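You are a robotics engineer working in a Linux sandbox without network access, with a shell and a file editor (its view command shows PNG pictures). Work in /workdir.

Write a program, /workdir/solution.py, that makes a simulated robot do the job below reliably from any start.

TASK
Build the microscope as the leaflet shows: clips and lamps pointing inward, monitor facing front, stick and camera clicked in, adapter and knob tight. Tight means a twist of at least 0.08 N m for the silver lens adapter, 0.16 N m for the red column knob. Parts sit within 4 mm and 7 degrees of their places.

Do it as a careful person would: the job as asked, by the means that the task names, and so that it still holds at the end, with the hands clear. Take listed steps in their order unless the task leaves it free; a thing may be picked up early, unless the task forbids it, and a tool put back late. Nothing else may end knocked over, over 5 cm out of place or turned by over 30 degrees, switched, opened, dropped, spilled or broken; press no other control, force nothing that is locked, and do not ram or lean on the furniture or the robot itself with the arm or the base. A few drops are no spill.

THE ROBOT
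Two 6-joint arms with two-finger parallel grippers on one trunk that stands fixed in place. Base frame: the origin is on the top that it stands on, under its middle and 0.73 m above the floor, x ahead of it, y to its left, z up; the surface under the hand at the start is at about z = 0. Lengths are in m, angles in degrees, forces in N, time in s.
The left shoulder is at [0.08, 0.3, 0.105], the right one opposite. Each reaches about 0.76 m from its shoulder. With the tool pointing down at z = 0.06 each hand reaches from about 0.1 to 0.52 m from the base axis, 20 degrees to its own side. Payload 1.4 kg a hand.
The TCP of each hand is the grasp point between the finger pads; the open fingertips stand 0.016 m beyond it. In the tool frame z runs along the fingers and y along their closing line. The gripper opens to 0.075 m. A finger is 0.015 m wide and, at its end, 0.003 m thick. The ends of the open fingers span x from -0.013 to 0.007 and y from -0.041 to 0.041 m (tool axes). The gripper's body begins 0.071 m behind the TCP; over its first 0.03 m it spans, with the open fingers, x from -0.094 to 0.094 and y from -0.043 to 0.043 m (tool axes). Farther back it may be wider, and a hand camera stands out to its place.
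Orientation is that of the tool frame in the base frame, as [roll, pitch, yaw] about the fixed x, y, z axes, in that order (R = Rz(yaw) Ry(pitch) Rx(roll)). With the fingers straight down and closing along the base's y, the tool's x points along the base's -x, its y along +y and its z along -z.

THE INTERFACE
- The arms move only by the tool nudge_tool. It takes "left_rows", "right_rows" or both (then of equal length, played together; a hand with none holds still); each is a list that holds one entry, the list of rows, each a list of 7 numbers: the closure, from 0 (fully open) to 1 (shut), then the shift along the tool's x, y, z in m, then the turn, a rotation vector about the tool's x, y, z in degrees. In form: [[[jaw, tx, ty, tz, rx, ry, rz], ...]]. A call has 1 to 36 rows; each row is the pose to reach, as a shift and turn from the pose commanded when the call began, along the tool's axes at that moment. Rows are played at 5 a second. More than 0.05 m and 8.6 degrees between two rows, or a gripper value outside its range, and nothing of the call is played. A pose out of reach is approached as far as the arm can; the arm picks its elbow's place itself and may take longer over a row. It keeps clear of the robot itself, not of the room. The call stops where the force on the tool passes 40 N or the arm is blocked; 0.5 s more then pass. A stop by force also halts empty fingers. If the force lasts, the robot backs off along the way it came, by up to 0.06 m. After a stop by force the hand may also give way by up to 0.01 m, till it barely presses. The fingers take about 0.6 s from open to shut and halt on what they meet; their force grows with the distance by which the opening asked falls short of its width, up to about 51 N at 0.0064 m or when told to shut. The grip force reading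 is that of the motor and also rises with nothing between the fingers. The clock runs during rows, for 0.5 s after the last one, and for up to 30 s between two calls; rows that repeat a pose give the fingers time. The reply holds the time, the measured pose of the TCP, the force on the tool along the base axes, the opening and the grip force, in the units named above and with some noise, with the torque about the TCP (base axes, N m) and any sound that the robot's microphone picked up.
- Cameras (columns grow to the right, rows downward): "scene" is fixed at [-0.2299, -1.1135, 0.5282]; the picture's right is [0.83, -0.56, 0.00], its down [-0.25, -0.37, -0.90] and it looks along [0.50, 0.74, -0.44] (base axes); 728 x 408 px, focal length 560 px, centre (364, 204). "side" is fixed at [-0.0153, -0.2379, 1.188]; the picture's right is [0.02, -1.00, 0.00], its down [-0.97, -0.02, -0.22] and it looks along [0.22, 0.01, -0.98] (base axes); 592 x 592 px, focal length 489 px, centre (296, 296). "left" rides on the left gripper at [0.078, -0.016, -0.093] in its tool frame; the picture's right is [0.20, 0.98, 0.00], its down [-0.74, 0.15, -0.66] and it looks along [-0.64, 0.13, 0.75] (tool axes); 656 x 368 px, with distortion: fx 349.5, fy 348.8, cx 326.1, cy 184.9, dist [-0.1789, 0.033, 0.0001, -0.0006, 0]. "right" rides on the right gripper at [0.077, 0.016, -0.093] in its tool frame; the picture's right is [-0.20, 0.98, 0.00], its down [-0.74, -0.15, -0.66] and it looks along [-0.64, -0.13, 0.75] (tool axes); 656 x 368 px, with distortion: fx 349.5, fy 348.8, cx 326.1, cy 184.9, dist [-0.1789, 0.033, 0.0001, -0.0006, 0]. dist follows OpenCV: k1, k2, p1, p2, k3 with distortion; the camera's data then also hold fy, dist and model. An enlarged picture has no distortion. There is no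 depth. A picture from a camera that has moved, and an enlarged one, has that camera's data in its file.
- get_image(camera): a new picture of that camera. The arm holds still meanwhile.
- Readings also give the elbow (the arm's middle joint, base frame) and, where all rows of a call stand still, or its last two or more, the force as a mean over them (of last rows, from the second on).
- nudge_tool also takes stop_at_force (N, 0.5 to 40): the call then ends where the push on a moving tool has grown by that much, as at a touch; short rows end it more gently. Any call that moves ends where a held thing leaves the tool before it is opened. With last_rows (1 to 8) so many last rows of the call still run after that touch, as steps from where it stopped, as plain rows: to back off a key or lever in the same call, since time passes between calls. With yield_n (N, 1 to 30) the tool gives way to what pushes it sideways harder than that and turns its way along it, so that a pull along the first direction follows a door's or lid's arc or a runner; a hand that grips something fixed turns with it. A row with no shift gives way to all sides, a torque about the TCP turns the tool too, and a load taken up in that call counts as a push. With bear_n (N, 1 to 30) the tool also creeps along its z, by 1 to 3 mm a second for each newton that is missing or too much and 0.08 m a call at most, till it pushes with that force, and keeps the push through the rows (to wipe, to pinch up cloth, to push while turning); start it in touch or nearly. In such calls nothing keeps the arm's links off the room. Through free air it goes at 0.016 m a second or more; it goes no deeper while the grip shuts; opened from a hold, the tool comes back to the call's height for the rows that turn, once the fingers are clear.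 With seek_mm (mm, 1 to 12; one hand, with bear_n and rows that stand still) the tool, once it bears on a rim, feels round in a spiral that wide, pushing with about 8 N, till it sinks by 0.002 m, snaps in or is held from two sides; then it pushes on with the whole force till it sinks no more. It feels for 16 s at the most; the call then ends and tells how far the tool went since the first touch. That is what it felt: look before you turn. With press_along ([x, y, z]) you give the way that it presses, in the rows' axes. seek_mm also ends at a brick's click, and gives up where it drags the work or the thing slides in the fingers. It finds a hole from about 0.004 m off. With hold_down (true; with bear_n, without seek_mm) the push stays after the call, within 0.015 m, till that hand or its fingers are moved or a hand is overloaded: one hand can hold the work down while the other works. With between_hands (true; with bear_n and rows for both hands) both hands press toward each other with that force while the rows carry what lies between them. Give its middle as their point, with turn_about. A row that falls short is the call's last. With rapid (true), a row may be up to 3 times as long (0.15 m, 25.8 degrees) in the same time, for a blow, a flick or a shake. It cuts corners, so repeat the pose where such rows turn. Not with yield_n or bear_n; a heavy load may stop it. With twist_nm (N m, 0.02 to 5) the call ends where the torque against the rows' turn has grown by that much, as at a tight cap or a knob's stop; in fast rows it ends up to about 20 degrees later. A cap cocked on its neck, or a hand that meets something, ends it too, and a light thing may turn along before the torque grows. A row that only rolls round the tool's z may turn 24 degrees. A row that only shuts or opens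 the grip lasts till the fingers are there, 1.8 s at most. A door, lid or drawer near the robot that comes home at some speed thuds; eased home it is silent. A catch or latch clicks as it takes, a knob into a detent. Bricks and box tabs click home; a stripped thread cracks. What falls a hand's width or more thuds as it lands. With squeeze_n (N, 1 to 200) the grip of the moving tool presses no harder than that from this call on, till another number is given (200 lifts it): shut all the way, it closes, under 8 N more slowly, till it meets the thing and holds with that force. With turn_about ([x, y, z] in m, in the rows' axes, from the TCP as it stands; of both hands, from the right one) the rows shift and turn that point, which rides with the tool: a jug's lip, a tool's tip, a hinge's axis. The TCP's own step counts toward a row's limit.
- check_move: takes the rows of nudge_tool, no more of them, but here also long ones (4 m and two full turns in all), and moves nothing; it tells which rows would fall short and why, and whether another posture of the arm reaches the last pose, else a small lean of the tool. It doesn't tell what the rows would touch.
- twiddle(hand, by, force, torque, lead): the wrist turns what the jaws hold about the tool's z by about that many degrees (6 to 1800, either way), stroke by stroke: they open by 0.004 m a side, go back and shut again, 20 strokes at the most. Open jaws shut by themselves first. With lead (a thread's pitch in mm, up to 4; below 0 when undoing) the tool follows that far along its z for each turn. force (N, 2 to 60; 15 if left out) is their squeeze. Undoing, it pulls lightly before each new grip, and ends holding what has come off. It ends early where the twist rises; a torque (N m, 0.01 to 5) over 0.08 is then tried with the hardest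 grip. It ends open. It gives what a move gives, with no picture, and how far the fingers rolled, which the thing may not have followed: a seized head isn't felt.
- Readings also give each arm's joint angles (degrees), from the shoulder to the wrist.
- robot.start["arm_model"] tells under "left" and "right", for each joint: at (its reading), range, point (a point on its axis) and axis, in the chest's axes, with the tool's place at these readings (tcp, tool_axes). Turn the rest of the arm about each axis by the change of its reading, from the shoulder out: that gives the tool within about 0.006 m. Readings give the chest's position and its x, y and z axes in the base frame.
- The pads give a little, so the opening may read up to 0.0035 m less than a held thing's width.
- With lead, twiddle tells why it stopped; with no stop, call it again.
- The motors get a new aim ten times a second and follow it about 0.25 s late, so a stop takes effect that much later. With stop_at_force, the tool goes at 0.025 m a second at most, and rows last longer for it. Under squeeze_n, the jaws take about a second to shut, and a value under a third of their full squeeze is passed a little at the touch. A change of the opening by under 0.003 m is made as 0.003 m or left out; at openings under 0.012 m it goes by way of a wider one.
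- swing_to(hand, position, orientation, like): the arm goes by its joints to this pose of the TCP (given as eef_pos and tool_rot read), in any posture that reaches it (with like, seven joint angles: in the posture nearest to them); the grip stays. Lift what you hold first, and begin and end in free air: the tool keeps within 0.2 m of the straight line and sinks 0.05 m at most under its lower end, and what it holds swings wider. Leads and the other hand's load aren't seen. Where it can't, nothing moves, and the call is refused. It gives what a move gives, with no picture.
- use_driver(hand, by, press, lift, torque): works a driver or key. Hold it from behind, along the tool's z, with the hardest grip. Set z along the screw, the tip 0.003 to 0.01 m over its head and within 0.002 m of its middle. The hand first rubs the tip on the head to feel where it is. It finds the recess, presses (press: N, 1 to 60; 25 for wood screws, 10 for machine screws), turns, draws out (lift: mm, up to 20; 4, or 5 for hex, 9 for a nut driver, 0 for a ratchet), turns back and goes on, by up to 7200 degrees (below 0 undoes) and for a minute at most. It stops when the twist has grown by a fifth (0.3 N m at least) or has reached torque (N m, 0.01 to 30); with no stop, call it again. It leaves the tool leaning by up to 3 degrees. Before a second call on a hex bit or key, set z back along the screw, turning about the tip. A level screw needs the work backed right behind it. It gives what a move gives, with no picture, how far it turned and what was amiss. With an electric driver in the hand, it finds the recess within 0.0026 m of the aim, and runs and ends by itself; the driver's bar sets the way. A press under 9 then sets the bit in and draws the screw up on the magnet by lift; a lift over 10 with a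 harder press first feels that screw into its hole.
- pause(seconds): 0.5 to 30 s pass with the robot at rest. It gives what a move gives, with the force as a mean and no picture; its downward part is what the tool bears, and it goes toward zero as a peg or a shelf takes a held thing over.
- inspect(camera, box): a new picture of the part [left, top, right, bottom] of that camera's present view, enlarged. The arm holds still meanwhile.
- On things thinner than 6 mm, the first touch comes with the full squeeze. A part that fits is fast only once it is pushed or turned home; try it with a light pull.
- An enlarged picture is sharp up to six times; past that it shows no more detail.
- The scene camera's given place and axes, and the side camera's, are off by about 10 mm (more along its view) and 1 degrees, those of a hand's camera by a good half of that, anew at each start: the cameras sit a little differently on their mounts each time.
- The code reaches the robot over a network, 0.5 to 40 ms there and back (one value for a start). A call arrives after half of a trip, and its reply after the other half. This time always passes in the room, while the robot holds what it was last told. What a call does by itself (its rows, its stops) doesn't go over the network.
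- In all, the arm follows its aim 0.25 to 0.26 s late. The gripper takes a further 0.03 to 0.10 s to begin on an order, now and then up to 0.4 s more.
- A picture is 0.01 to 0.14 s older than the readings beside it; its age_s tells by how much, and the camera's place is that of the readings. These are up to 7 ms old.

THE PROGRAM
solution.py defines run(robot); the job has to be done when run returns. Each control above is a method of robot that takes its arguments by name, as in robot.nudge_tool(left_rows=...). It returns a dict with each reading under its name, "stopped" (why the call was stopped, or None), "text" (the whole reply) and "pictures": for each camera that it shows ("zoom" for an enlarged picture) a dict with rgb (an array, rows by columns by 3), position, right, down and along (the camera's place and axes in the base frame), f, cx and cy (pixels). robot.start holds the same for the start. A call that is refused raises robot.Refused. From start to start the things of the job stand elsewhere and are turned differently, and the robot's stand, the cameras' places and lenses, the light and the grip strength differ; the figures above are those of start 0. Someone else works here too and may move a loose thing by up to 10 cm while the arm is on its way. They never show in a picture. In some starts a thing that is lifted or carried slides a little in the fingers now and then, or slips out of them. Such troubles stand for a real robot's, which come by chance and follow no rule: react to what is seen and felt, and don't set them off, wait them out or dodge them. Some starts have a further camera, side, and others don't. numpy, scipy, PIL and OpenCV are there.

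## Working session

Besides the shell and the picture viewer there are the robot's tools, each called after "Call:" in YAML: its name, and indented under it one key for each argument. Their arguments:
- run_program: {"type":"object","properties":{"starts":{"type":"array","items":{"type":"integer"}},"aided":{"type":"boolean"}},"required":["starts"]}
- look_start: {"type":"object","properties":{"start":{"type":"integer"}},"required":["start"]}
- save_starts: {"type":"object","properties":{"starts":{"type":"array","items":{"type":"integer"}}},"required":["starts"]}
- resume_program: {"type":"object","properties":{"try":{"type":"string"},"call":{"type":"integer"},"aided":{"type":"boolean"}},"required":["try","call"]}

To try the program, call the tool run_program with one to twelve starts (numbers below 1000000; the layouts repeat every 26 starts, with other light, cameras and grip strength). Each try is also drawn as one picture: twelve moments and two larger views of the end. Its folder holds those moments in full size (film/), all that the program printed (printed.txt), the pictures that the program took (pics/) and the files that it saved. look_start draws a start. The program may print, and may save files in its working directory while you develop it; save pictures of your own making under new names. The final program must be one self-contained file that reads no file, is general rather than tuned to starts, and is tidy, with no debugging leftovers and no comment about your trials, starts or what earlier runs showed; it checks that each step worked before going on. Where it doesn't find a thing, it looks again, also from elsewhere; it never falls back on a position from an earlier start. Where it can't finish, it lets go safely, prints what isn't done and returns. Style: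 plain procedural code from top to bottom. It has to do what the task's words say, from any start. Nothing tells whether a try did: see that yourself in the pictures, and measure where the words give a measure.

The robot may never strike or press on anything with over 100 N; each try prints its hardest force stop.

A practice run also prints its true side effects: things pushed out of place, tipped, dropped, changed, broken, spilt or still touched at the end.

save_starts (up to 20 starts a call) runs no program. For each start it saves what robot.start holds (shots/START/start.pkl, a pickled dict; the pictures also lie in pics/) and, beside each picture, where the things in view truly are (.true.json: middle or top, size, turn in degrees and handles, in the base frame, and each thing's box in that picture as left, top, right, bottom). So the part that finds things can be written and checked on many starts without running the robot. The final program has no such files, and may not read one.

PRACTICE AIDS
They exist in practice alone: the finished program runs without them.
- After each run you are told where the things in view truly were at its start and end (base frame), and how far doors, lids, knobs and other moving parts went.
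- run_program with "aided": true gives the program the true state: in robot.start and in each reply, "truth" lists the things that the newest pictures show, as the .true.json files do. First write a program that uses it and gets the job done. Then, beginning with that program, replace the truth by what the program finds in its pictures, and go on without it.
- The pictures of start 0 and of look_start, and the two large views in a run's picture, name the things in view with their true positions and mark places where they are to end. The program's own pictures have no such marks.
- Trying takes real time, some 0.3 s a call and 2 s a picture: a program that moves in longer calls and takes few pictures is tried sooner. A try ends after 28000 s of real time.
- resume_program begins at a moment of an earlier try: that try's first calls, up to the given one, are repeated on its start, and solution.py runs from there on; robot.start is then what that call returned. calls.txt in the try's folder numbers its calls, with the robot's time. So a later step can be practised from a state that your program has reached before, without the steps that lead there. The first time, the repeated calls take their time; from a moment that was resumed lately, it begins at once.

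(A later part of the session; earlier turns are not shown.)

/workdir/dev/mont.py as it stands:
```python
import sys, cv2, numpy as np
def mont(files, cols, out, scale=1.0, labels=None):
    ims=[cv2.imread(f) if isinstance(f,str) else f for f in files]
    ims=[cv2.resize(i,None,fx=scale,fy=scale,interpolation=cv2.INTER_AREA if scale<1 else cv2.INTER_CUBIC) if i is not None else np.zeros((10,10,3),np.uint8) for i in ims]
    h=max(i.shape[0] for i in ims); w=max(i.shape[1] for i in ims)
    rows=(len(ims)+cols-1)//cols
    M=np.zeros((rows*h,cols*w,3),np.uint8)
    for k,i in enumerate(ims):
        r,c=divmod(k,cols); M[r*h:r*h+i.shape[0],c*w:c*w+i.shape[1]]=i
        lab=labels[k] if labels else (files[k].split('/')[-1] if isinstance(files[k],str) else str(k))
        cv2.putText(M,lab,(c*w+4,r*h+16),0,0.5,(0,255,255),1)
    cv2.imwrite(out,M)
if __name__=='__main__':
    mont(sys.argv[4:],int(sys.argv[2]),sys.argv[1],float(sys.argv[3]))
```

```bash
cd /workdir; ls; wc -l src/*.py; cat solution.py | head -40; cat dev/dbg.py
```

```text
dev
pics
runs
shots
solution.py
src
start0
tmp
   86 src/10_head.py
   90 src/20_shapes.py
  145 src/30_kit.py
  187 src/40_arm.py
  159 src/50_move.py
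  169 src/60_sight.py
  363 src/70_look.py
  223 src/80_plan.py
  328 src/90_hands.py
  122 src/95_build.py
 1872 total
import sys; sys.path.insert(0,'/workdir/dev')
from dbg import *
def lean_from(arm,r):
    w=-np.r_[r[arm.hand+'_contact_force'],r[arm.hand+'_wrist_torque']]
    return jacobian(arm,arm.joints,tool(arm)[:3,3])@w/STIFFNESS
def run(robot):
    tolog(); job=load(robot,'/workdir/runs/028_start5/held10.pkl'); job.robot.n=546; take_readings(job,robot.start); arm=job.arms['right']; arm.aim=arm.read+lean_from(arm,robot.start); R=job.robot
    def T(k): return [t for t in R.truth if k in t['name']]
    def st(): return np.array([T('zoom')[0]['yaw'],T('zoom')[0]['centre'][2]*1000,T('camera')[0]['centre'][2]*1000,T('plate')[0]['centre'][0]*1000,T('plate')[0]['centre'][1]*1000]+[t['yaw'] for t in sorted(T('clip'),key=lambda t:t['yaw'])][:2])
    def jaws(*ops,**k): arm.jaw=ops[-1]; return send(arm,[[1-o/75,0,0,0,0,0,0] for o in ops],**k)
    def push(F): play(arm,[arm.joints]*4,lean_for(arm,arm.joints,held_pose(arm)[:3,3],np.array(F,float)))
    def side(): a=job.rng.uniform(0,6.3); push((4*np.cos(a),4*np.sin(a),0))
    def down(): push((0,0,-6))
    def up(): push((0,0,3))
    def plain(): press(arm,0)
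    def dither():
        for k in range(2):
            a=np.arange(9)*np.pi/2; F=np.c_[np.cos(a),np.sin(a),0*a]*np.linspace(2.5,0,9)[:,None]
            play(arm,[arm.joints]*9,lean_for(arm,np.array([arm.joints]*9),held_pose(arm)[:3,3],F))
        press(arm,0)
    T0=tool(arm); c=held_pose(arm); res={}; way=1; p0=st()[3:5]
    for rep in range(10):
        for f in (plain,side,down,up,dither):
            jaws(0,0,0); way=-way; shift=pose(np.r_[(st()[3:5]-p0)*MM,0])
            path=joints_for(arm,shift@pose(c[:3,3])@pose(turn=np.outer(np.linspace(-3,6,4)*way,DEG*UP))@pose(-c[:3,3])@T0)
            play(arm,path,lean_for(arm,path,c[:3,3],-3*UP+job.rng.normal(size=3)*(1,1,0))); f()
            a=st(); F=R.last['right_contact_force']; q=tool(arm); jaws(54,54,54,54); b=st(); h=R.last.get('heard'); moved=vec(inv(q)@tool(arm))
            play_freely(arm,joints_for(arm,np.array([shift@T0]*3))); d=st(); h=h or R.last.get('heard')
            if len(a)==len(b)==len(d): print(f.__name__,F,moved[:3],(b-a).round(0),(d-b).round(0),h or '')
            res.setdefault(f.__name__,[]).append((int((b[0]-a[0]+180)%360-180),int((d[0]-b[0]+180)%360-180),h or ''))
    for k,v in res.items(): say(k,' '.join(f'{a},{b}{h}' for a,b,h in v))
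"""dev helpers: logging hooks, drawing, state save/restore"""
import os; os.environ.setdefault('OPENBLAS_NUM_THREADS','1'); os.environ.setdefault('OMP_NUM_THREADS','1')
import sys,time,pickle,copy,traceback
sys.path.insert(0,'/workdir/dev')
import micro as m
from micro import *
from mont import mont
np.set_printoptions(precision=3,suppress=True,linewidth=170)
cv2.setNumThreads(1)
def vec(T): return (to_vector(T)*[1000,1000,1000,1/DEG,1/DEG,1/DEG]).round(2)
def draw(pic,items,scale=1.0,text=''):
    im=np.clip(pic.soft[...,::-1],0,255).astype(np.uint8); g=np.log(0.5)/np.log(max(0.1,min(0.5,im.mean()/255))); im=(255*(im/255.)**g).astype(np.uint8)
    im=cv2.resize(im,None,fx=scale,fy=scale,interpolation=cv2.INTER_CUBIC)
    for S,T,others,col in items:
        P,n=visible_edges(pic,S,T,others)
        for x,y in (project(pic,apply(T,P))+0.5)*scale-0.5: cv2.circle(im,(int(x*8),int(y*8)),7,col,-1,cv2.LINE_AA,3)
    cv2.putText(im,text,(4,im.shape[0]-8),0,0.55,(255,0,255),2)
    return im
class Spy:
    def __init__(s,robot,n=0): s._r=robot; s.n=n; s.start=robot.start; s.Refused=robot.Refused; s.last=robot.start; s.truth=robot.start.get('truth'); s.spent=0; s.log=[]; s.zoom=None
    def __getattr__(s,k):
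        f=getattr(s._r,k)
        def g(**kw):
            t=time.time(); r=f(**kw); s.spent+=time.time()-t; s.n+=1; s.last=r if k not in('inspect','get_image','check_move') else s.last
            if r.get('truth'): s.truth=r['truth']
            if 'zoom' in (r.get('pictures') or {}): s.zoom=r['pictures']['zoom']
            s.log.append((s.n,k,kw,{a:b for a,b in r.items() if a not in('pictures','arm_model')}))
            extra=[l for l in r.get('text','').split('\n') if l and not l.startswith(('time_s','left_','right_','chest','left joints allow','right joints allow')) and k!='inspect']
            if (r.get('stopped') or extra) and k!='get_image': print(f'   [{s.n}]',str(r.get('stopped') or '').replace('; the commanded pose is now the measured one',''),*extra)
            return r
        return g
def save(job,name):
    r=job.robot; job.robot=None; pickle.dump((job,r.n),open(name+'.pkl','wb')); job.robot=r; print(f'[{r.n}] saved {name}')
def load(robot,path):
    job,n=pickle.load(open(path,'rb')); job.robot=Spy(robot,n)
    return job
def slim(pic):
    p=Record(**{k:v for k,v in vars(pic).items() if k not in('soft','arm','fingers')}); p.hand=pic.arm.hand; p.opening=pic.arm.opening; p.contents=copy.deepcopy(pic.arm.job.contents); return p
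PICS=[]; T0=time.time(); OUT=sys.stdout
def tolog(): sys.stdout=open('log.txt','w',buffering=1)
def say(*a): print(*a); print(*a,file=OUT)
def revive(run,state='surveyed'):
    job,n=pickle.load(open(f'/workdir/runs/{run}/{state}.pkl','rb')); P={p.n:p for p in pickle.load(open(f'/workdir/runs/{run}/pics.pkl','rb'))}
    def get(n):
        import glob
        p=Record(**vars(P[n])); p.arm=job.arms[p.hand]; p.fingers=finger_shape(round(p.opening,1))
        p.soft=cv2.GaussianBlur(cv2.imread(glob.glob(f'/workdir/runs/{run}/pics/*{n:03d}_zoom.png')[0])[...,::-1].astype(np.float32),(0,0),0.7)
        job.places=dict(p.places); job.contents=p.contents; p.arm.load=p.load; p.arm.mount=p.mount
        return p
    return job,P,get

def hook(pictures=True):
    os.makedirs('fits',exist_ok=True)
    fit0,photo0,measure0=m.fit,m.photograph,m.measure
    def photo(arm,points):
        pic=photo0(arm,points); pic.n=arm.job.robot.n; pic.truth=arm.job.robot.truth; pic.load=copy.copy(arm.load); pic.places=dict(arm.job.places); pic.mount=arm.mount; PICS.append(slim(pic)); return pic
    def meas(pic,name,guess,cover):
        T,score,info=measure0(pic,name,guess,cover); d=vec(inv(guess)@T)
        if not getattr(m,'QUIET',False):
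            print(f'   [{pic.n}] {pic.arm.hand[0]} {name} {score:.2f} d={d.round(1)}',versus(pic.truth,name,T))
            if pictures:
                o=occluders(pic,name,T); cv2.imwrite(f'fits/{pic.n:04d}_{name.replace(" ","_")}.jpg',draw(pic,[(shape_of(name),inv(pic.pose)@T,o,(0,255,255))],1,f'{pic.n} {name} {score:.2f}'))
        return T,score,info
    m.photograph,m.measure=photo,meas
def finish(job):
    pickle.dump(PICS,open('pics.pkl','wb')); pickle.dump(job.robot.log,open('log.pkl','wb'))
    say('real s',round(time.time()-T0),'in calls',round(job.robot.spent),'cpu',round(time.process_time()),'MB',__import__('resource').getrusage(0).ru_maxrss//1024)
TRUE={'plate':('blue stage plate',0,(0,0,-5)),'clip':('stage clip',0,(-11.4,0,-7)),'long sleeve':('long column sleeve',0,(0,0,-39)),'short sleeve':('short column sleeve',0,(0,0,-23)),
 'focus arm':('focus arm',90,(49.7,0,-14)),'bracket':('grey monitor bracket',0,(-64.5,0,-11)),'lamp':('spot lamp',0,(-10.5,0,-33)),'stick':('red memory stick',90,(0,0,-13)),
 'lens':('zoom lens',0,(0,0,-46)),'adapter':('silver lens adapter',0,(0,0,-12)),'camera':('blue camera',0,(0,0,-21)),'knob':('red column knob',0,(0,0,-9)),'monitor':('small monitor',90,(0,0,-40))}
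def true_pose(truth,name,near):
    k=kind_of(name)
    if k not in TRUE or not truth: return None
    n,dy,off=TRUE[k]; c=[pose(t['centre'],(t['yaw']+dy)*DEG*UP)@at(*off) for t in truth if t['name']==n]
    return min(c,key=lambda T:np.linalg.norm(T[:3,3]-near[:3,3]),default=None)
def versus(truth,name,T):
    W=true_pose(truth,name,T)
    if W is None: return ''
    k=kind_of(name); sym=PARTS[k].turn; d=vec(pose(T[:3,3]-W[:3,3])@pose(turn=to_vector(T@inv(W))[3:]))
    yaw=(np.degrees(np.arctan2(T[1,0],T[0,0])-np.arctan2(W[1,0],W[0,0]))+sym/2)%sym-sym/2 if sym else 0
    return f'err={d[:3].round(1)} tilt={np.degrees(T[:2,2]).round(1)} yaw={yaw:.1f}'
def all_truth(P):
    out={}
    for p in P:
        for t in p.truth or []: out[(t['name'],round(t['centre'][0],2),round(t['centre'][1],2))]=t
    return list(out.values())
def state(arm,tag=''):
    r=arm.job.robot.last; h=arm.hand
    print(f'   [{arm.job.robot.n}] {tag} {h[0]} tool',vec(tool(arm))[:3],'q',(arm.joints/DEG).round(0),'F',r[h+'_contact_force'],'M',r[h+'_wrist_torque'],'open',round(arm.opening,1),'t',r['time_s'])
def snap(job,tag,cam='scene',box=None):
    r=job.robot.inspect(camera=cam,box=box)['pictures']['zoom'] if box else job.robot.get_image(camera=cam)['pictures'][cam]
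    cv2.imwrite(f'fits/{job.robot.n:04d}_{tag}.jpg',np.asarray(r['rgb'])[...,::-1])
def trace(*names):
    for n in names:
        def wrap(f,n=n):
            def g(*a,**k):
                t=time.time(); r=f(*a,**k); arm=next((x for x in a if hasattr(x,'hand')),None)
                if arm: state(arm,n)
                return r
            return g
        setattr(m,n,wrap(getattr(m,n)))
def words(p):
    tilt=lambda g:np.degrees(np.arctan2(g[2,0],-g[2,2]))
    return f'{p.cost:.2f} {p.arm.hand[0]}{-tilt(p.grip):+.0f}'+(f'~{p.twist}' if p.twist else '')+('' if not p.move else f'>{p.move.taker.hand[0]}{-tilt(p.move.grip):+.0f}' if p.move.taker else '_')
def rel(arm,goal): return vec(pose(-goal[:3,3])@tool(arm)@arm.load.pose@inv(pose(turn=to_vector(goal)[3:]))).round(1)
def trace_in():
    def after(name,f):
        f0=getattr(m,name)
        def g(*a,**k): r=f0(*a,**k); f(r,*a,**k); return r
        setattr(m,name,g)
    def before(name,f):
        f0=getattr(m,name)
        def g(*a,**k): f(*a,**k); return f0(*a,**k)
        setattr(m,name,g)
    N=lambda arm:f'   [{arm.job.robot.n}]'; F=lambda arm:arm.job.robot.last[arm.hand+'_contact_force']
    after('wipe',lambda r,arm,goal,*a:print(N(arm),'wiped',rel(arm,goal),F(arm),'q',(arm.joints/DEG).round(0)))
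    after('move_to_height',lambda r,arm,goal,h:print(N(arm),f'to {h/MM:.1f}',rel(arm,goal),F(arm)))
    after('engage',lambda r,arm,step,goal,l:print(N(arm),'engage',r,rel(arm,raised(goal,step.depth))))
    after('slide_home',lambda r,arm,step,goal:print(N(arm),'slide_home',r,rel(arm,goal)))
    after('screw',lambda r,arm,step,goal:print(N(arm),'screw',r,rel(arm,goal)))
    after('stroke_range',lambda r,arm,j:print(N(arm),'stroke',r))
    after('click_in',lambda r,arm,s:print(N(arm),'click_in',r))
    after('press',lambda r,arm,f:f>6 and state(arm,f'press {f}'))
    after('twist_of',lambda r,reply,arm,axis:print(N(arm),f'twist {r:.3f}',rel(arm,axis),reply[arm.hand+'_contact_force']))
    after('close_on',lambda r,arm,*a:state(arm,'close_on'))
    after('see_load',lambda r,arm:print(N(arm),'load',r,vec(pose(-PAD)@arm.load.pose@arm.load.grip@pose(PAD)).round(1)))
    after('gap_to_seat',lambda r,arm,name,step,seat:print(N(arm),'GAP',name,r and round(r,2),versus(arm.job.robot.truth,name,arm.job.places[name])))
    after('see_on_parent',lambda r,arm,name,parent,*d:print(N(arm),'on parent',name,None if r is None else vec(inv(inv(arm.job.places[parent])@arm.job.places[name])@r).round(1)))
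    after('clear_view',lambda r,arm,names:print(N(arm),'clear_view',arm.hand,names,round(r[1],2)))
    before('carry_out',lambda p:print(N(p.arm),'PLAN',p.name,words(p)))
    before('insert',lambda arm,step,seat:save(arm.job,f'held{len(arm.job.done)}'))
    before('find_again',lambda job,name:setattr(m,'QUIET',True))
    def found(r,job,name): m.QUIET=False; say(f'[{job.robot.n}] found again',name,vec(job.places[name]).round(0),versus(job.robot.truth,name,job.places[name]))
    after('find_again',found)
    def begun(job,step):
        m.QUIET=False; print('=====',step.kind,job.robot.last['time_s'],round(time.time()-T0)); save(job,f'before{len(job.done)}'); pickle.dump(PICS,open('pics.pkl','wb'))
    before('persist',begun)
    before('survey',lambda job:(say('base',vec(job.places['base'])),setattr(m,'QUIET',True)))
    def surveyed(r,job):
        truth=all_truth(PICS)
        for n,T in job.places.items(): print(n,vec(T),versus(truth,n,T))
        save(job,'surveyed')
    after('survey',surveyed)
    after('begin',lambda job,robot:JOB.append(job))
    def told(text):
        job=JOB[-1]; say(f'[{job.robot.n}] >>',text)
        e=sys.exc_info()[1]
        if e:
            print(''.join(traceback.format_tb(e.__traceback__)[-5:])); m.QUIET=False
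            for a in job.arms.values(): state(a,a.load.name if a.load else '-')
            save(job,f'trouble{job.robot.n}')
            if job.robot.truth is not None and len(job.done)<15:
                snap(job,'trouble'); print(brief(job.robot.truth,LEAFLET[len(job.done)].kind.split()[-1]))
    m.print=told
JOB=[]
def brief(truth,*names): return ' | '.join(f"{t['name'].split()[-1]} {np.array(t['centre'])*1000} yaw {t['yaw']} tilt {t['tilt']}" for n in names for t in truth if n in t['name'])
def full(robot,path=None):
    """whole job, or the rest of it from a saved state"""
    hook(); tolog(); trace_in()
    try:
        if path:
            job=load(robot,path); JOB.append(job)
            try:
                for st in LEAFLET[len(job.done):]: m.persist(job,st)
                m.print('built')
            except (Trouble,robot.Refused) as t: m.print(f'stopped {t}')
            m.withdraw(job)
        else: m.run(Spy(robot))
    except Exception: say(traceback.format_exc()[-1500:])
    finish(JOB[-1])
def level_views(job,name,z,count=2,near=0.13,far=0.22,lo=62,hi=88):
    arm=job.arms['right']; target=job.places[name][:3,3]*(1,1,0)+z*MM*UP; set_jaw(arm,75); last=None
    around,slant,roll,distance,up,aside=job.rng.uniform((0,lo*DEG,0,near,8*DEG,-0.3),(2*np.pi,hi*DEG,2*np.pi,far,16*DEG,0.3),(40000,6)).T
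    cam=(pose(target,np.outer(around,UP))@pose(turn=np.outer(slant,(0,1,0)))@pose(np.outer(distance,UP),np.outer(roll,UP))@FINGERS_DOWN@pose(turn=np.c_[-up,aside,0*up]))
    q=joints_for(arm,cam@inv(arm.mount)); q=q[joint_room(arm,q)>4*DEG]; q=q[swing_is_safe(q)][:2500]; q=q[room_at(arm,q)>0.012]
    if len(q)==0: return say('no view',name)
    eye=camera_pose(arm,q)[:,:3,3]; way=(eye-target)/np.linalg.norm(eye-target,axis=1)[:,None]; merit=-way[:,2]
    for i in range(len(q)):
        line=np.linspace(eye[i],target,25)
        for o,T in job.places.items():
            if o not in(name,'holder','stand','monitor' if name=='stand' else '') and distances(apply(inv(T),line),shape_of(o).solids).min()<0.015: merit[i]-=1
    for k in range(count):
        b=merit.argmax(); travel(arm,q[b]); pic=m.photograph(arm,apply(job.places[name],1.15*shape_of(name).corners)); PICS[-1].what=name; merit-=np.maximum(0,1-np.linalg.norm(way-way[b],axis=1))
def tru(job,*names):
    job.robot.get_image(camera='scene')
    return ' | '.join(f"{t['name'].split()[-1]} {np.array(t['centre'])*1000} yaw {t['yaw']} tilt {t['tilt']}" for n in names for t in job.robot.truth if n in t['name'])
```

```bash
cd /workdir; cat src/10_head.py src/20_shapes.py src/30_kit.py
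```

```text
"""Builds the microscope kit as its leaflet shows.

Edge models of the parts are fitted to the hand cameras' pictures. Views of the base calibrate both
arms. Each part then gets a grasp that suits both its place on the table and its seat, is lined up
over the seat by sight, and is put home by feel.

Poses are 4 x 4 matrices in the robot's base frame (metres); the kit's own measures are in mm.
"""
import re
from functools import lru_cache
from itertools import islice, permutations, product
from types import SimpleNamespace

import cv2
import numpy as np
from scipy.optimize import least_squares
from scipy.spatial import ConvexHull
from scipy.spatial.distance import cdist
from scipy.spatial.transform import Rotation

MM = 0.001
DEG = np.pi / 180
UP = np.array([0.0, 0.0, 1.0])


class Record(SimpleNamespace):
    """A bundle of values that can serve as a key."""
    __hash__, __eq__ = object.__hash__, object.__eq__


class Trouble(Exception):
    """A step did not work."""


# ---------------------------------------------------------------------------------------------------
# Poses
# ---------------------------------------------------------------------------------------------------

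def pose(shift=(0, 0, 0), turn=(0, 0, 0)):
    """Pose(s) from a shift and a rotation vector."""
    shift, turn = np.broadcast_arrays(np.asarray(shift, float), np.asarray(turn, float))
    T = np.zeros(shift.shape[:-1] + (4, 4))
    T[..., :3, :3] = Rotation.from_rotvec(turn.reshape(-1, 3).copy()).as_matrix().reshape(T[..., :3, :3].shape)
    T[..., :3, 3] = shift
    T[..., 3, 3] = 1
    return T


def at(x=0, y=0, z=0, yaw=0):
    """Upright pose from mm and degrees."""
    return pose(MM * np.array([x, y, z]), yaw * DEG * UP)


def from_vector(x):
    return pose(x[..., :3], x[..., 3:])


def to_vector(T):
    turn = Rotation.from_matrix(T[..., :3, :3].reshape(-1, 3, 3)).as_rotvec()
    return np.concatenate([T[..., :3, 3], turn.reshape(T[..., :3, 3].shape)], -1)


def inv(T):
    return np.linalg.inv(T)


def apply(T, points):
    return np.asarray(points) @ np.swapaxes(T[..., :3, :3], -1, -2) + T[..., None, :3, 3]


def raised(T, height):
    return pose(np.multiply.outer(height, UP)) @ T


def level_frame(T):
    """The base's axes at a pose's origin, given in that pose's frame."""
    return inv(T) @ pose(T[:3, 3])


def spread(shift, turn, frame=np.eye(4)):
    """Covariance of a pose from deviations (mm, degrees) along and about the axes of a frame given in it."""
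    R, p = frame[:3, :3], frame[:3, 3]
    A = np.block([[R, np.cross(p, R.T).T], [np.zeros((3, 3)), R]])
    return A @ np.diag(np.r_[np.ones(3) * shift * MM, np.ones(3) * turn * DEG] ** 2) @ A.T


# ---------------------------------------------------------------------------------------------------
# Shapes: convex solids with the edges that show in a picture (t: top, b: bottom, s: sides)
# ---------------------------------------------------------------------------------------------------

def solid(corners, lines=(), rings=(), flanks=(), colour=None, bounds=None):
    return Record(corners=corners, lines=list(lines), rings=list(rings), flanks=list(flanks),
                  colour=colour, bounds=bounds, holes=[])


def block(x0, x1, y0, y1, z0, z1, colour=None, edges="tbs", frame=np.eye(4)):
    outline = ((x0, y0), (x1, y0), (x1, y1), (x0, y1))
    c = apply(frame, MM * np.array([(x, y, z) for z in (z0, z1) for x, y in outline]))
    pairs = {"b": [(i, (i + 1) % 4) for i in range(4)], "t": [(4 + i, 4 + (i + 1) % 4) for i in range(4)],
             "s": [(i, i + 4) for i in range(4)]}
    middle = frame @ at((x0 + x1) / 2, (y0 + y1) / 2, (z0 + z1) / 2)
    half = MM * np.abs([x1 - x0, y1 - y0, z1 - z0]) / 2
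    return solid(c, [(c[i], c[j]) for e in edges for i, j in pairs[e]], colour=colour, bounds=(inv(middle), half))


def drum(radius, z0, z1, colour=None, edges="tbs", frame=np.eye(4), top=None):
    ends = MM * np.array([(radius, z0), (top or radius, z1)])
    angles = np.arange(16) * np.pi / 8
    c = apply(frame, [(r * np.cos(a), r * np.sin(a), z) for r, z in ends for a in angles])
    rings = [(frame @ pose(z * UP), r) for e, (r, z) in zip("bt", ends) if e in edges]
    half = np.array([ends[:, 0].max(), MM * abs(z1 - z0) / 2])
    return solid(c, (), rings, [(frame, ends)] if "s" in edges else [], colour, (inv(frame @ at(z=(z0 + z1) / 2)), half))


def rounded(x, y, height, radius, colour):
    """A block with rounded edges, which show only in its outline."""
    body = block(-x, x, -y, y, 0, height, colour)
    core = block(radius - x, x - radius, radius - y, y - radius, radius, height - radius)
    ways = np.array([way for way in product((0, 1), repeat=3) if any(way)])
    ways = MM * radius * ways / np.linalg.norm(ways, axis=1, keepdims=True)
    body.corners = np.vstack([c + ways * np.sign(c - core.corners.mean(0)) for c in core.corners])
    body.lines = []
    for a, b in core.lines:
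        frame = pose(a, Rotation.align_vectors([b - a], [UP])[0].as_rotvec())
        body.flanks += drum(radius, 0, np.linalg.norm(b - a) / MM, edges="s", frame=frame).flanks
    return body


def cut(body, *holes):
    body.holes = list(holes)
    return body


def faces(corners):
    planes = ConvexHull(corners).equations
    return planes[np.unique(planes.round(5), axis=0, return_index=True)[1]]


def shape(*solids, lines=(), step=1.5 * MM):
    """Joins solids, and samples their edges and their coloured insides."""
    every = [b for s in solids for b in [s] + s.holes]
    points, ways = [np.zeros((0, 3))], [np.zeros((0, 3))]
    for a, b in [line for s in every for line in s.lines] + [MM * np.array(line) for line in lines]:
        n = int(np.clip(np.linalg.norm(b - a) / step, 3, 50))
        points.append(np.linspace(a, b, n + 2)[1:-1])
        ways.append(np.tile((b - a) / np.linalg.norm(b - a), (n, 1)))
    for frame, radius in [ring for s in every for ring in s.rings]:
        a = np.linspace(0, 2 * np.pi, max(20, int(2 * np.pi * radius / step)), endpoint=False)
        points.append(apply(frame, radius * np.c_[np.cos(a), np.sin(a), 0 * a]))
        ways.append(np.c_[-np.sin(a), np.cos(a), 0 * a] @ frame[:3, :3].T)
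    for s in every:
        s.planes = faces(s.corners)
    corners = np.vstack([s.corners for s in solids])
    coloured, inside, colours = [s for s in solids if s.colour], [np.zeros((0, 3))], []
    areas = np.array([ConvexHull(s.corners).area for s in coloured])
    for s, area in zip(coloured, areas):
        cloud = np.random.default_rng(0).uniform(s.corners.min(0), s.corners.max(0), (600, 3))
        within = [(cloud @ b.planes[:, :3].T + b.planes[:, 3]).max(1) < 0 for b in [s] + s.holes]
        inside.append(cloud[within[0] & ~np.any(within[1:], 0)][:int(60 * area / areas.sum())])
        colours += [s.colour] * len(inside[-1])
    return Record(solids=solids, points=np.vstack(points), ways=np.vstack(ways), corners=corners, step=step,
                  flanks=[f for s in solids for f in s.flanks], inside=np.vstack(inside), colours=np.array(colours),
                  visible=bool(colours))


def distances(points, solids):
    """Signed distance of points from solids whose holes count as filled."""
    nearest = np.full(len(points), np.inf)
    for s in solids:
        frame, half = s.bounds
        p = np.abs(apply(frame, points))
        q = (p if len(half) == 3 else np.c_[np.hypot(p[:, 0], p[:, 1]), p[:, 2]]) - half
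        nearest = np.minimum(nearest, np.linalg.norm(np.maximum(q, 0), axis=1) + np.minimum(q.max(1), 0))
    return nearest


# ---------------------------------------------------------------------------------------------------
# The kit. The base's frame lies under its middle, with x toward the column and y to the left.
# ---------------------------------------------------------------------------------------------------

DECK = 20.0                                                       # top of the base
COLUMN_X, COLUMN_TOP, STUD_TOP = 68.6, 188.0, 201.0
STAGE_X, PIN_Y, PIN_TOP, SOCKET_Y = -25.0, 45.0, 40.0, 80.0
SLOT_X, SLOT_Y = 52.0, 62.0
ACROSS = pose(turn=(-90 * DEG, 0, 0))                             # lays a drum along y
LAMP_HEAD = pose((22 * MM, 0, 68 * MM), (0, 2.24, 0))


def collar(half, height, colour):
    return cut(block(-half, half, -half, half, 0, height, colour), block(-11.4, 11.4, -11.4, 11.4, 0, height, edges="t"))


SHAPES = {
    "base": shape(
        cut(block(-94.8, 94.8, -100, 100, 4, DECK, "pale"),
            *[block(-6.2, 6.2, -6.2, 6.2, 8, DECK, edges="t", frame=at(STAGE_X, y)) for y in (SOCKET_Y, -SOCKET_Y)],
            block(-6.4, 6.4, -2.5, 2.5, 10, DECK, edges="t", frame=at(SLOT_X, SLOT_Y))),
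        block(-10.9, 10.9, -10.9, 10.9, DECK, COLUMN_TOP, edges="ts", frame=at(COLUMN_X)),
        drum(3.8, COLUMN_TOP, STUD_TOP, edges="ts", frame=at(COLUMN_X)),
        *[drum(2.4, DECK, PIN_TOP, edges="ts", frame=at(STAGE_X, y)) for y in (PIN_Y, -PIN_Y)]),
    "plate": shape(cut(block(-55, 55, -27.9, 27.9, 0, 10, "blue"),
                       *[drum(2.9, 0, 10, edges="t", frame=at(x)) for x in (PIN_Y, -PIN_Y)])),
    "clip": shape(cut(drum(7.5, 0, 14, "dark"), drum(2.85, 0, 14, edges="t")), block(6, 30, -4, 4, 0, 1.2, "any", "t"),
                  step=1 * MM),
    "holder": shape(block(-21, 21, -85.4, 85.4, 0, 18, "wood")),
    "stick": shape(rounded(9, 4.5, 36, 2, "red"), block(-5.7, 5.7, -2.2, 2.2, -10, 0, edges="bs"), step=1 * MM),
    "lamp": shape(rounded(11, 11, 24, 1.9, "dark"), block(-5.8, 5.8, -5.8, 5.8, -12, 0, edges="bs"),
                  drum(3.1, 24, 64, edges="s"), block(-3, 18, -3, 3, 66, 78, edges=""),
                  drum(8.5, -1.5, 7, "dark", "ts", LAMP_HEAD), drum(4, -7, -1.5, edges="", frame=LAMP_HEAD, top=8.5)),
    "long sleeve": shape(collar(15, 78, "dark")),
    "short sleeve": shape(collar(15, 46, "dark")),
    "focus arm": shape(
        collar(18.8, 28, "pale"), block(-73, -18.8, -12.9, 12.9, 0.5, 27.5, "pale", ""),
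        cut(drum(25, 0, 28, "pale", frame=at(-93)), drum(18.3, 0, 28, edges="t", frame=at(-93))),
        *[drum(11.8, 12.9 * side, 24 * side, "dark", "ts", at(-42.7, 0, 14) @ ACROSS) for side in (1, -1)],
        lines=[[(-71, y, z), (-18.8, y, z)] for y in (12.9, -12.9) for z in (0.5, 27.5)]),
    "lens": shape(drum(18, 0, 56.5, "dark", "bs"), drum(18, 9.5, 12.5, edges="tb"), drum(23, 56.5, 62.5),
                  drum(20, 62.5, 84, "dark", "bs"), drum(20, 84, 85.6, edges="t", top=19),
                  drum(12.1, 86, 91.7, "grey", top=12)),
    "adapter": shape(drum(17.8, 0, 15.25, "grey"), drum(11.5, 15.25, 22.5, "pale", "s"),
                     drum(11.5, 22.5, 24, edges="t", top=10)),
    "camera": shape(drum(21, 0, 36, "dark"), drum(21, 36, 39, edges="s"), drum(21, 39, 41, edges="t", top=19)),
    "bracket": shape(
        collar(18, 16, "grey"), block(18, 39.3, -10.4, 10.4, 0, 12.25, "grey", ""),
        cut(block(39.3, 147, -11.9, 11.9, 0, 21.7, "grey"), block(42.4, 144, -7.45, 7.45, 5, 21.7, edges="t")),
        lines=[[(18, y, z), (39.3, y, z)] for y in (10.4, -10.4) for z in (0, 12.25)]),
    "knob": shape(drum(13, 0, 4.4, edges="b"), drum(15.7, 4.4, 14.3, "red"), drum(15.7, 14.3, 18, "red", "t", top=13.9),
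                  step=1 * MM),
    "stand": shape(block(-21.8, 21.8, -56, 56, 0, 18, "wood")),
    "monitor": shape(rounded(7, 50, 80, 2, "any"), lines=[[(-7.2, -46, z), (-7.2, 46, z)] for z in (21.2, 77.2)]
                     + [[(-7.2, y, 21.2), (-7.2, y, 77.2)] for y in (46, -46)]),
    # The leaflet, the wall and the neighbouring kits, in the base's frame.
    "surroundings": shape(block(0, 150, -60, 420, 0, 310, edges="", frame=pose((0.175, 0, 0), (0, 33 * DEG, 0))),
                          block(400, 600, -900, 900, 0, 900, edges=""), block(-120, 400, 420, 1100, 0, 110, edges=""),
                          block(175, 400, 420, 1100, 0, 260, edges=""), block(-250, 400, -1100, -600, 0, 100, edges=""),
                          block(175, 400, -1100, -600, 0, 260, edges="")),
    # Room to keep out of while the loose parts, or even the base, have not been found.
    "loose parts": shape(block(-250, 400, -650, 550, 0, 100, edges="")),
    "anything": shape(block(120, 900, -900, 900, 0, 220, edges=""), block(540, 900, -900, 900, 0, 300, edges=""),
                      block(640, 900, -900, 900, 0, 900, edges="")),
    "table": shape(block(-900, 900, -1200, 1200, -100, 0, edges="")),
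    # The robot's own mast, and an arm's foot below its shoulder.
    "mast": shape(drum(55, 0, 70, edges=""), block(-200, 30, -35, 35, 0, 900, edges="")),
    "foot": shape(drum(52, -105, 35, edges=""), block(-38, 38, -102, 102, -105, -97, edges="")),
}


# What stands in the wooden holders, and where.
CONTENTS = {"holder": {"stick": at(0, -60, 18), "first lamp": at(0, 0, 18), "second lamp": at(0, 60, 18)},
            "stand": {"monitor": at(z=5)}}
# The parts that stand on a peg, and the steps by which they can be turned in the holder.
PEGS = {"stick": 180, "lamp": 90}
# The things that lie loose on the table, the plainest first.
LOOSE = ["holder", "stand", "plate", "knob", "focus arm", "bracket", "camera", "lens", "long sleeve", "short sleeve",
         "adapter", "first clip", "second clip"]


def part(turn, *pinches):
    """The turn after which a part looks the same (0 if round), and its pinches: cost, width, points, closing directions."""
    return Record(turn=turn, pinches=pinches)


PARTS = {
    "holder": part(180),
    "stand": part(180),
    "plate": part(180, (0, 55.8, [(0, 0, 5)], [90])),
    "clip": part(360, (0, 15, [(0, 0, 13)], [90, 270]), (0.05, 15, [(0, 0, 13)], [30, 60, 120, 150, 210, 240, 300, 330])),
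    "stick": part(180, (0, 8.8, [(0, 0, 20)], [90]), (0.1, 17.8, [(0, 0, 20)], [0])),
    "lamp": part(360, (0, 21.6, [(0, 0, 14)], [90, 270]), (0.05, 21.6, [(0, 0, 14)], [0, 180]),
                 (0.8, 6.2, [(0, 0, 45)], [90, 270])),
    "long sleeve": part(90, (0, 30, [(0, 0, 56)], [90]), (0.05, 30, [(0, 0, 68), (7, 0, 68), (0, 0, 73)], [90])),
    "short sleeve": part(90, (0, 30, [(0, 0, 24)], [90]), (0.05, 30, [(0, 0, 37), (7, 0, 37), (-7, 0, 37)], [90])),
    "focus arm": part(360, (0, 37.6, [(-4, 0, 15)], [90, 270]), (0.1, 37.6, [(-10, 0, 19)], [90, 270]),
                      (0.3, 48, [(-42.7, 0, 14)], [90, 270])),
    "lens": part(0, (0, 40, [(0, 0, 78)], [0])),
    "adapter": part(0, (0, 35.6, [(0, 0, 8)], [0])),
    "camera": part(0, (0, 42, [(0, 0, 18), (0, 0, 30)], [0])),
    "bracket": part(360, (0, 36, [(4, 0, 8)], [90, 270]), (0.05, 36, [(-8, 0, 8)], [90, 270]),
                    (0.25, 23.8, [(50, 0, 12)], [90, 270]), (0.4, 23.8, [(75, 0, 12), (100, 0, 12)], [90, 270])),
    "knob": part(0, (0, 31.4, [(0, 0, 12.5)], [0])),
    "monitor": part(360, (0, 14, [(0, 0, 66)], [0, 180]),
                    (0.1, 14, [(0, y, z) for y in (42, -42) for z in (30, 50, 72)], [0, 180]),
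                    (0.3, 14, [(0, 47, 55), (0, 47, 70)], [0])),
}


def step(kind, parent, seat, depth, free=3.5, push=6, sag=0, clicks=False, thread=None):
    """A part, the thing that takes it, its seat on that thing, how far it comes down into the seat, the least that it
    drops in freely (mm), the push that it needs and how it tips when let go. A thread is given by its turn in degrees
    and the twist to reach, with a margin."""
    return Record(kind=kind, parent=parent, seat=seat, depth=depth * MM, free=free * MM, push=push, clicks=clicks,
                  thread=thread, stroke=45 if thread else 0, sag=pose(turn=(0, sag * DEG, 0)))


LEAFLET = [
    step("plate", "base", at(STAGE_X, 0, DECK, 90), 20),
    step("clip", "base", at(STAGE_X, PIN_Y, 30, -90), 10),
    step("clip", "base", at(STAGE_X, -PIN_Y, 30, 90), 10),
    step("stick", "base", at(SLOT_X, SLOT_Y, DECK), 10, free=1.8, push=15, clicks=True),
    step("lamp", "base", at(STAGE_X, SOCKET_Y, DECK, -90), 12),
    step("lamp", "base", at(STAGE_X, -SOCKET_Y, DECK, 90), 12),
    step("long sleeve", "base", at(COLUMN_X, 0, DECK), 168),
    step("focus arm", "base", at(COLUMN_X, 0, 98.4), 90, sag=-1.8),
    step("lens", "focus arm", at(-93, 0, -29), 56.5),
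    step("adapter", "lens", at(0, 0, 86), 6, free=1.5, push=17, thread=(1050, 0.12)),
    step("camera", "adapter", at(0, 0, 15.25), 7.5, free=2.8, push=22, clicks=True),
    step("short sleeve", "base", at(COLUMN_X, 0, 126.6), 61.5),
    step("bracket", "base", at(COLUMN_X, 0, 172.8, -90), 15.2, sag=2.5),
    step("knob", "base", at(COLUMN_X, 0, 189), 12, push=4, thread=(2100, 0.27)),
    step("monitor", "bracket", at(93.2, 0, 5, 90), 17),
]


def kind_of(name):
    return re.sub("^(first|second|left|right) ", "", name)


def shape_of(name):
    return SHAPES[kind_of(name)]
```

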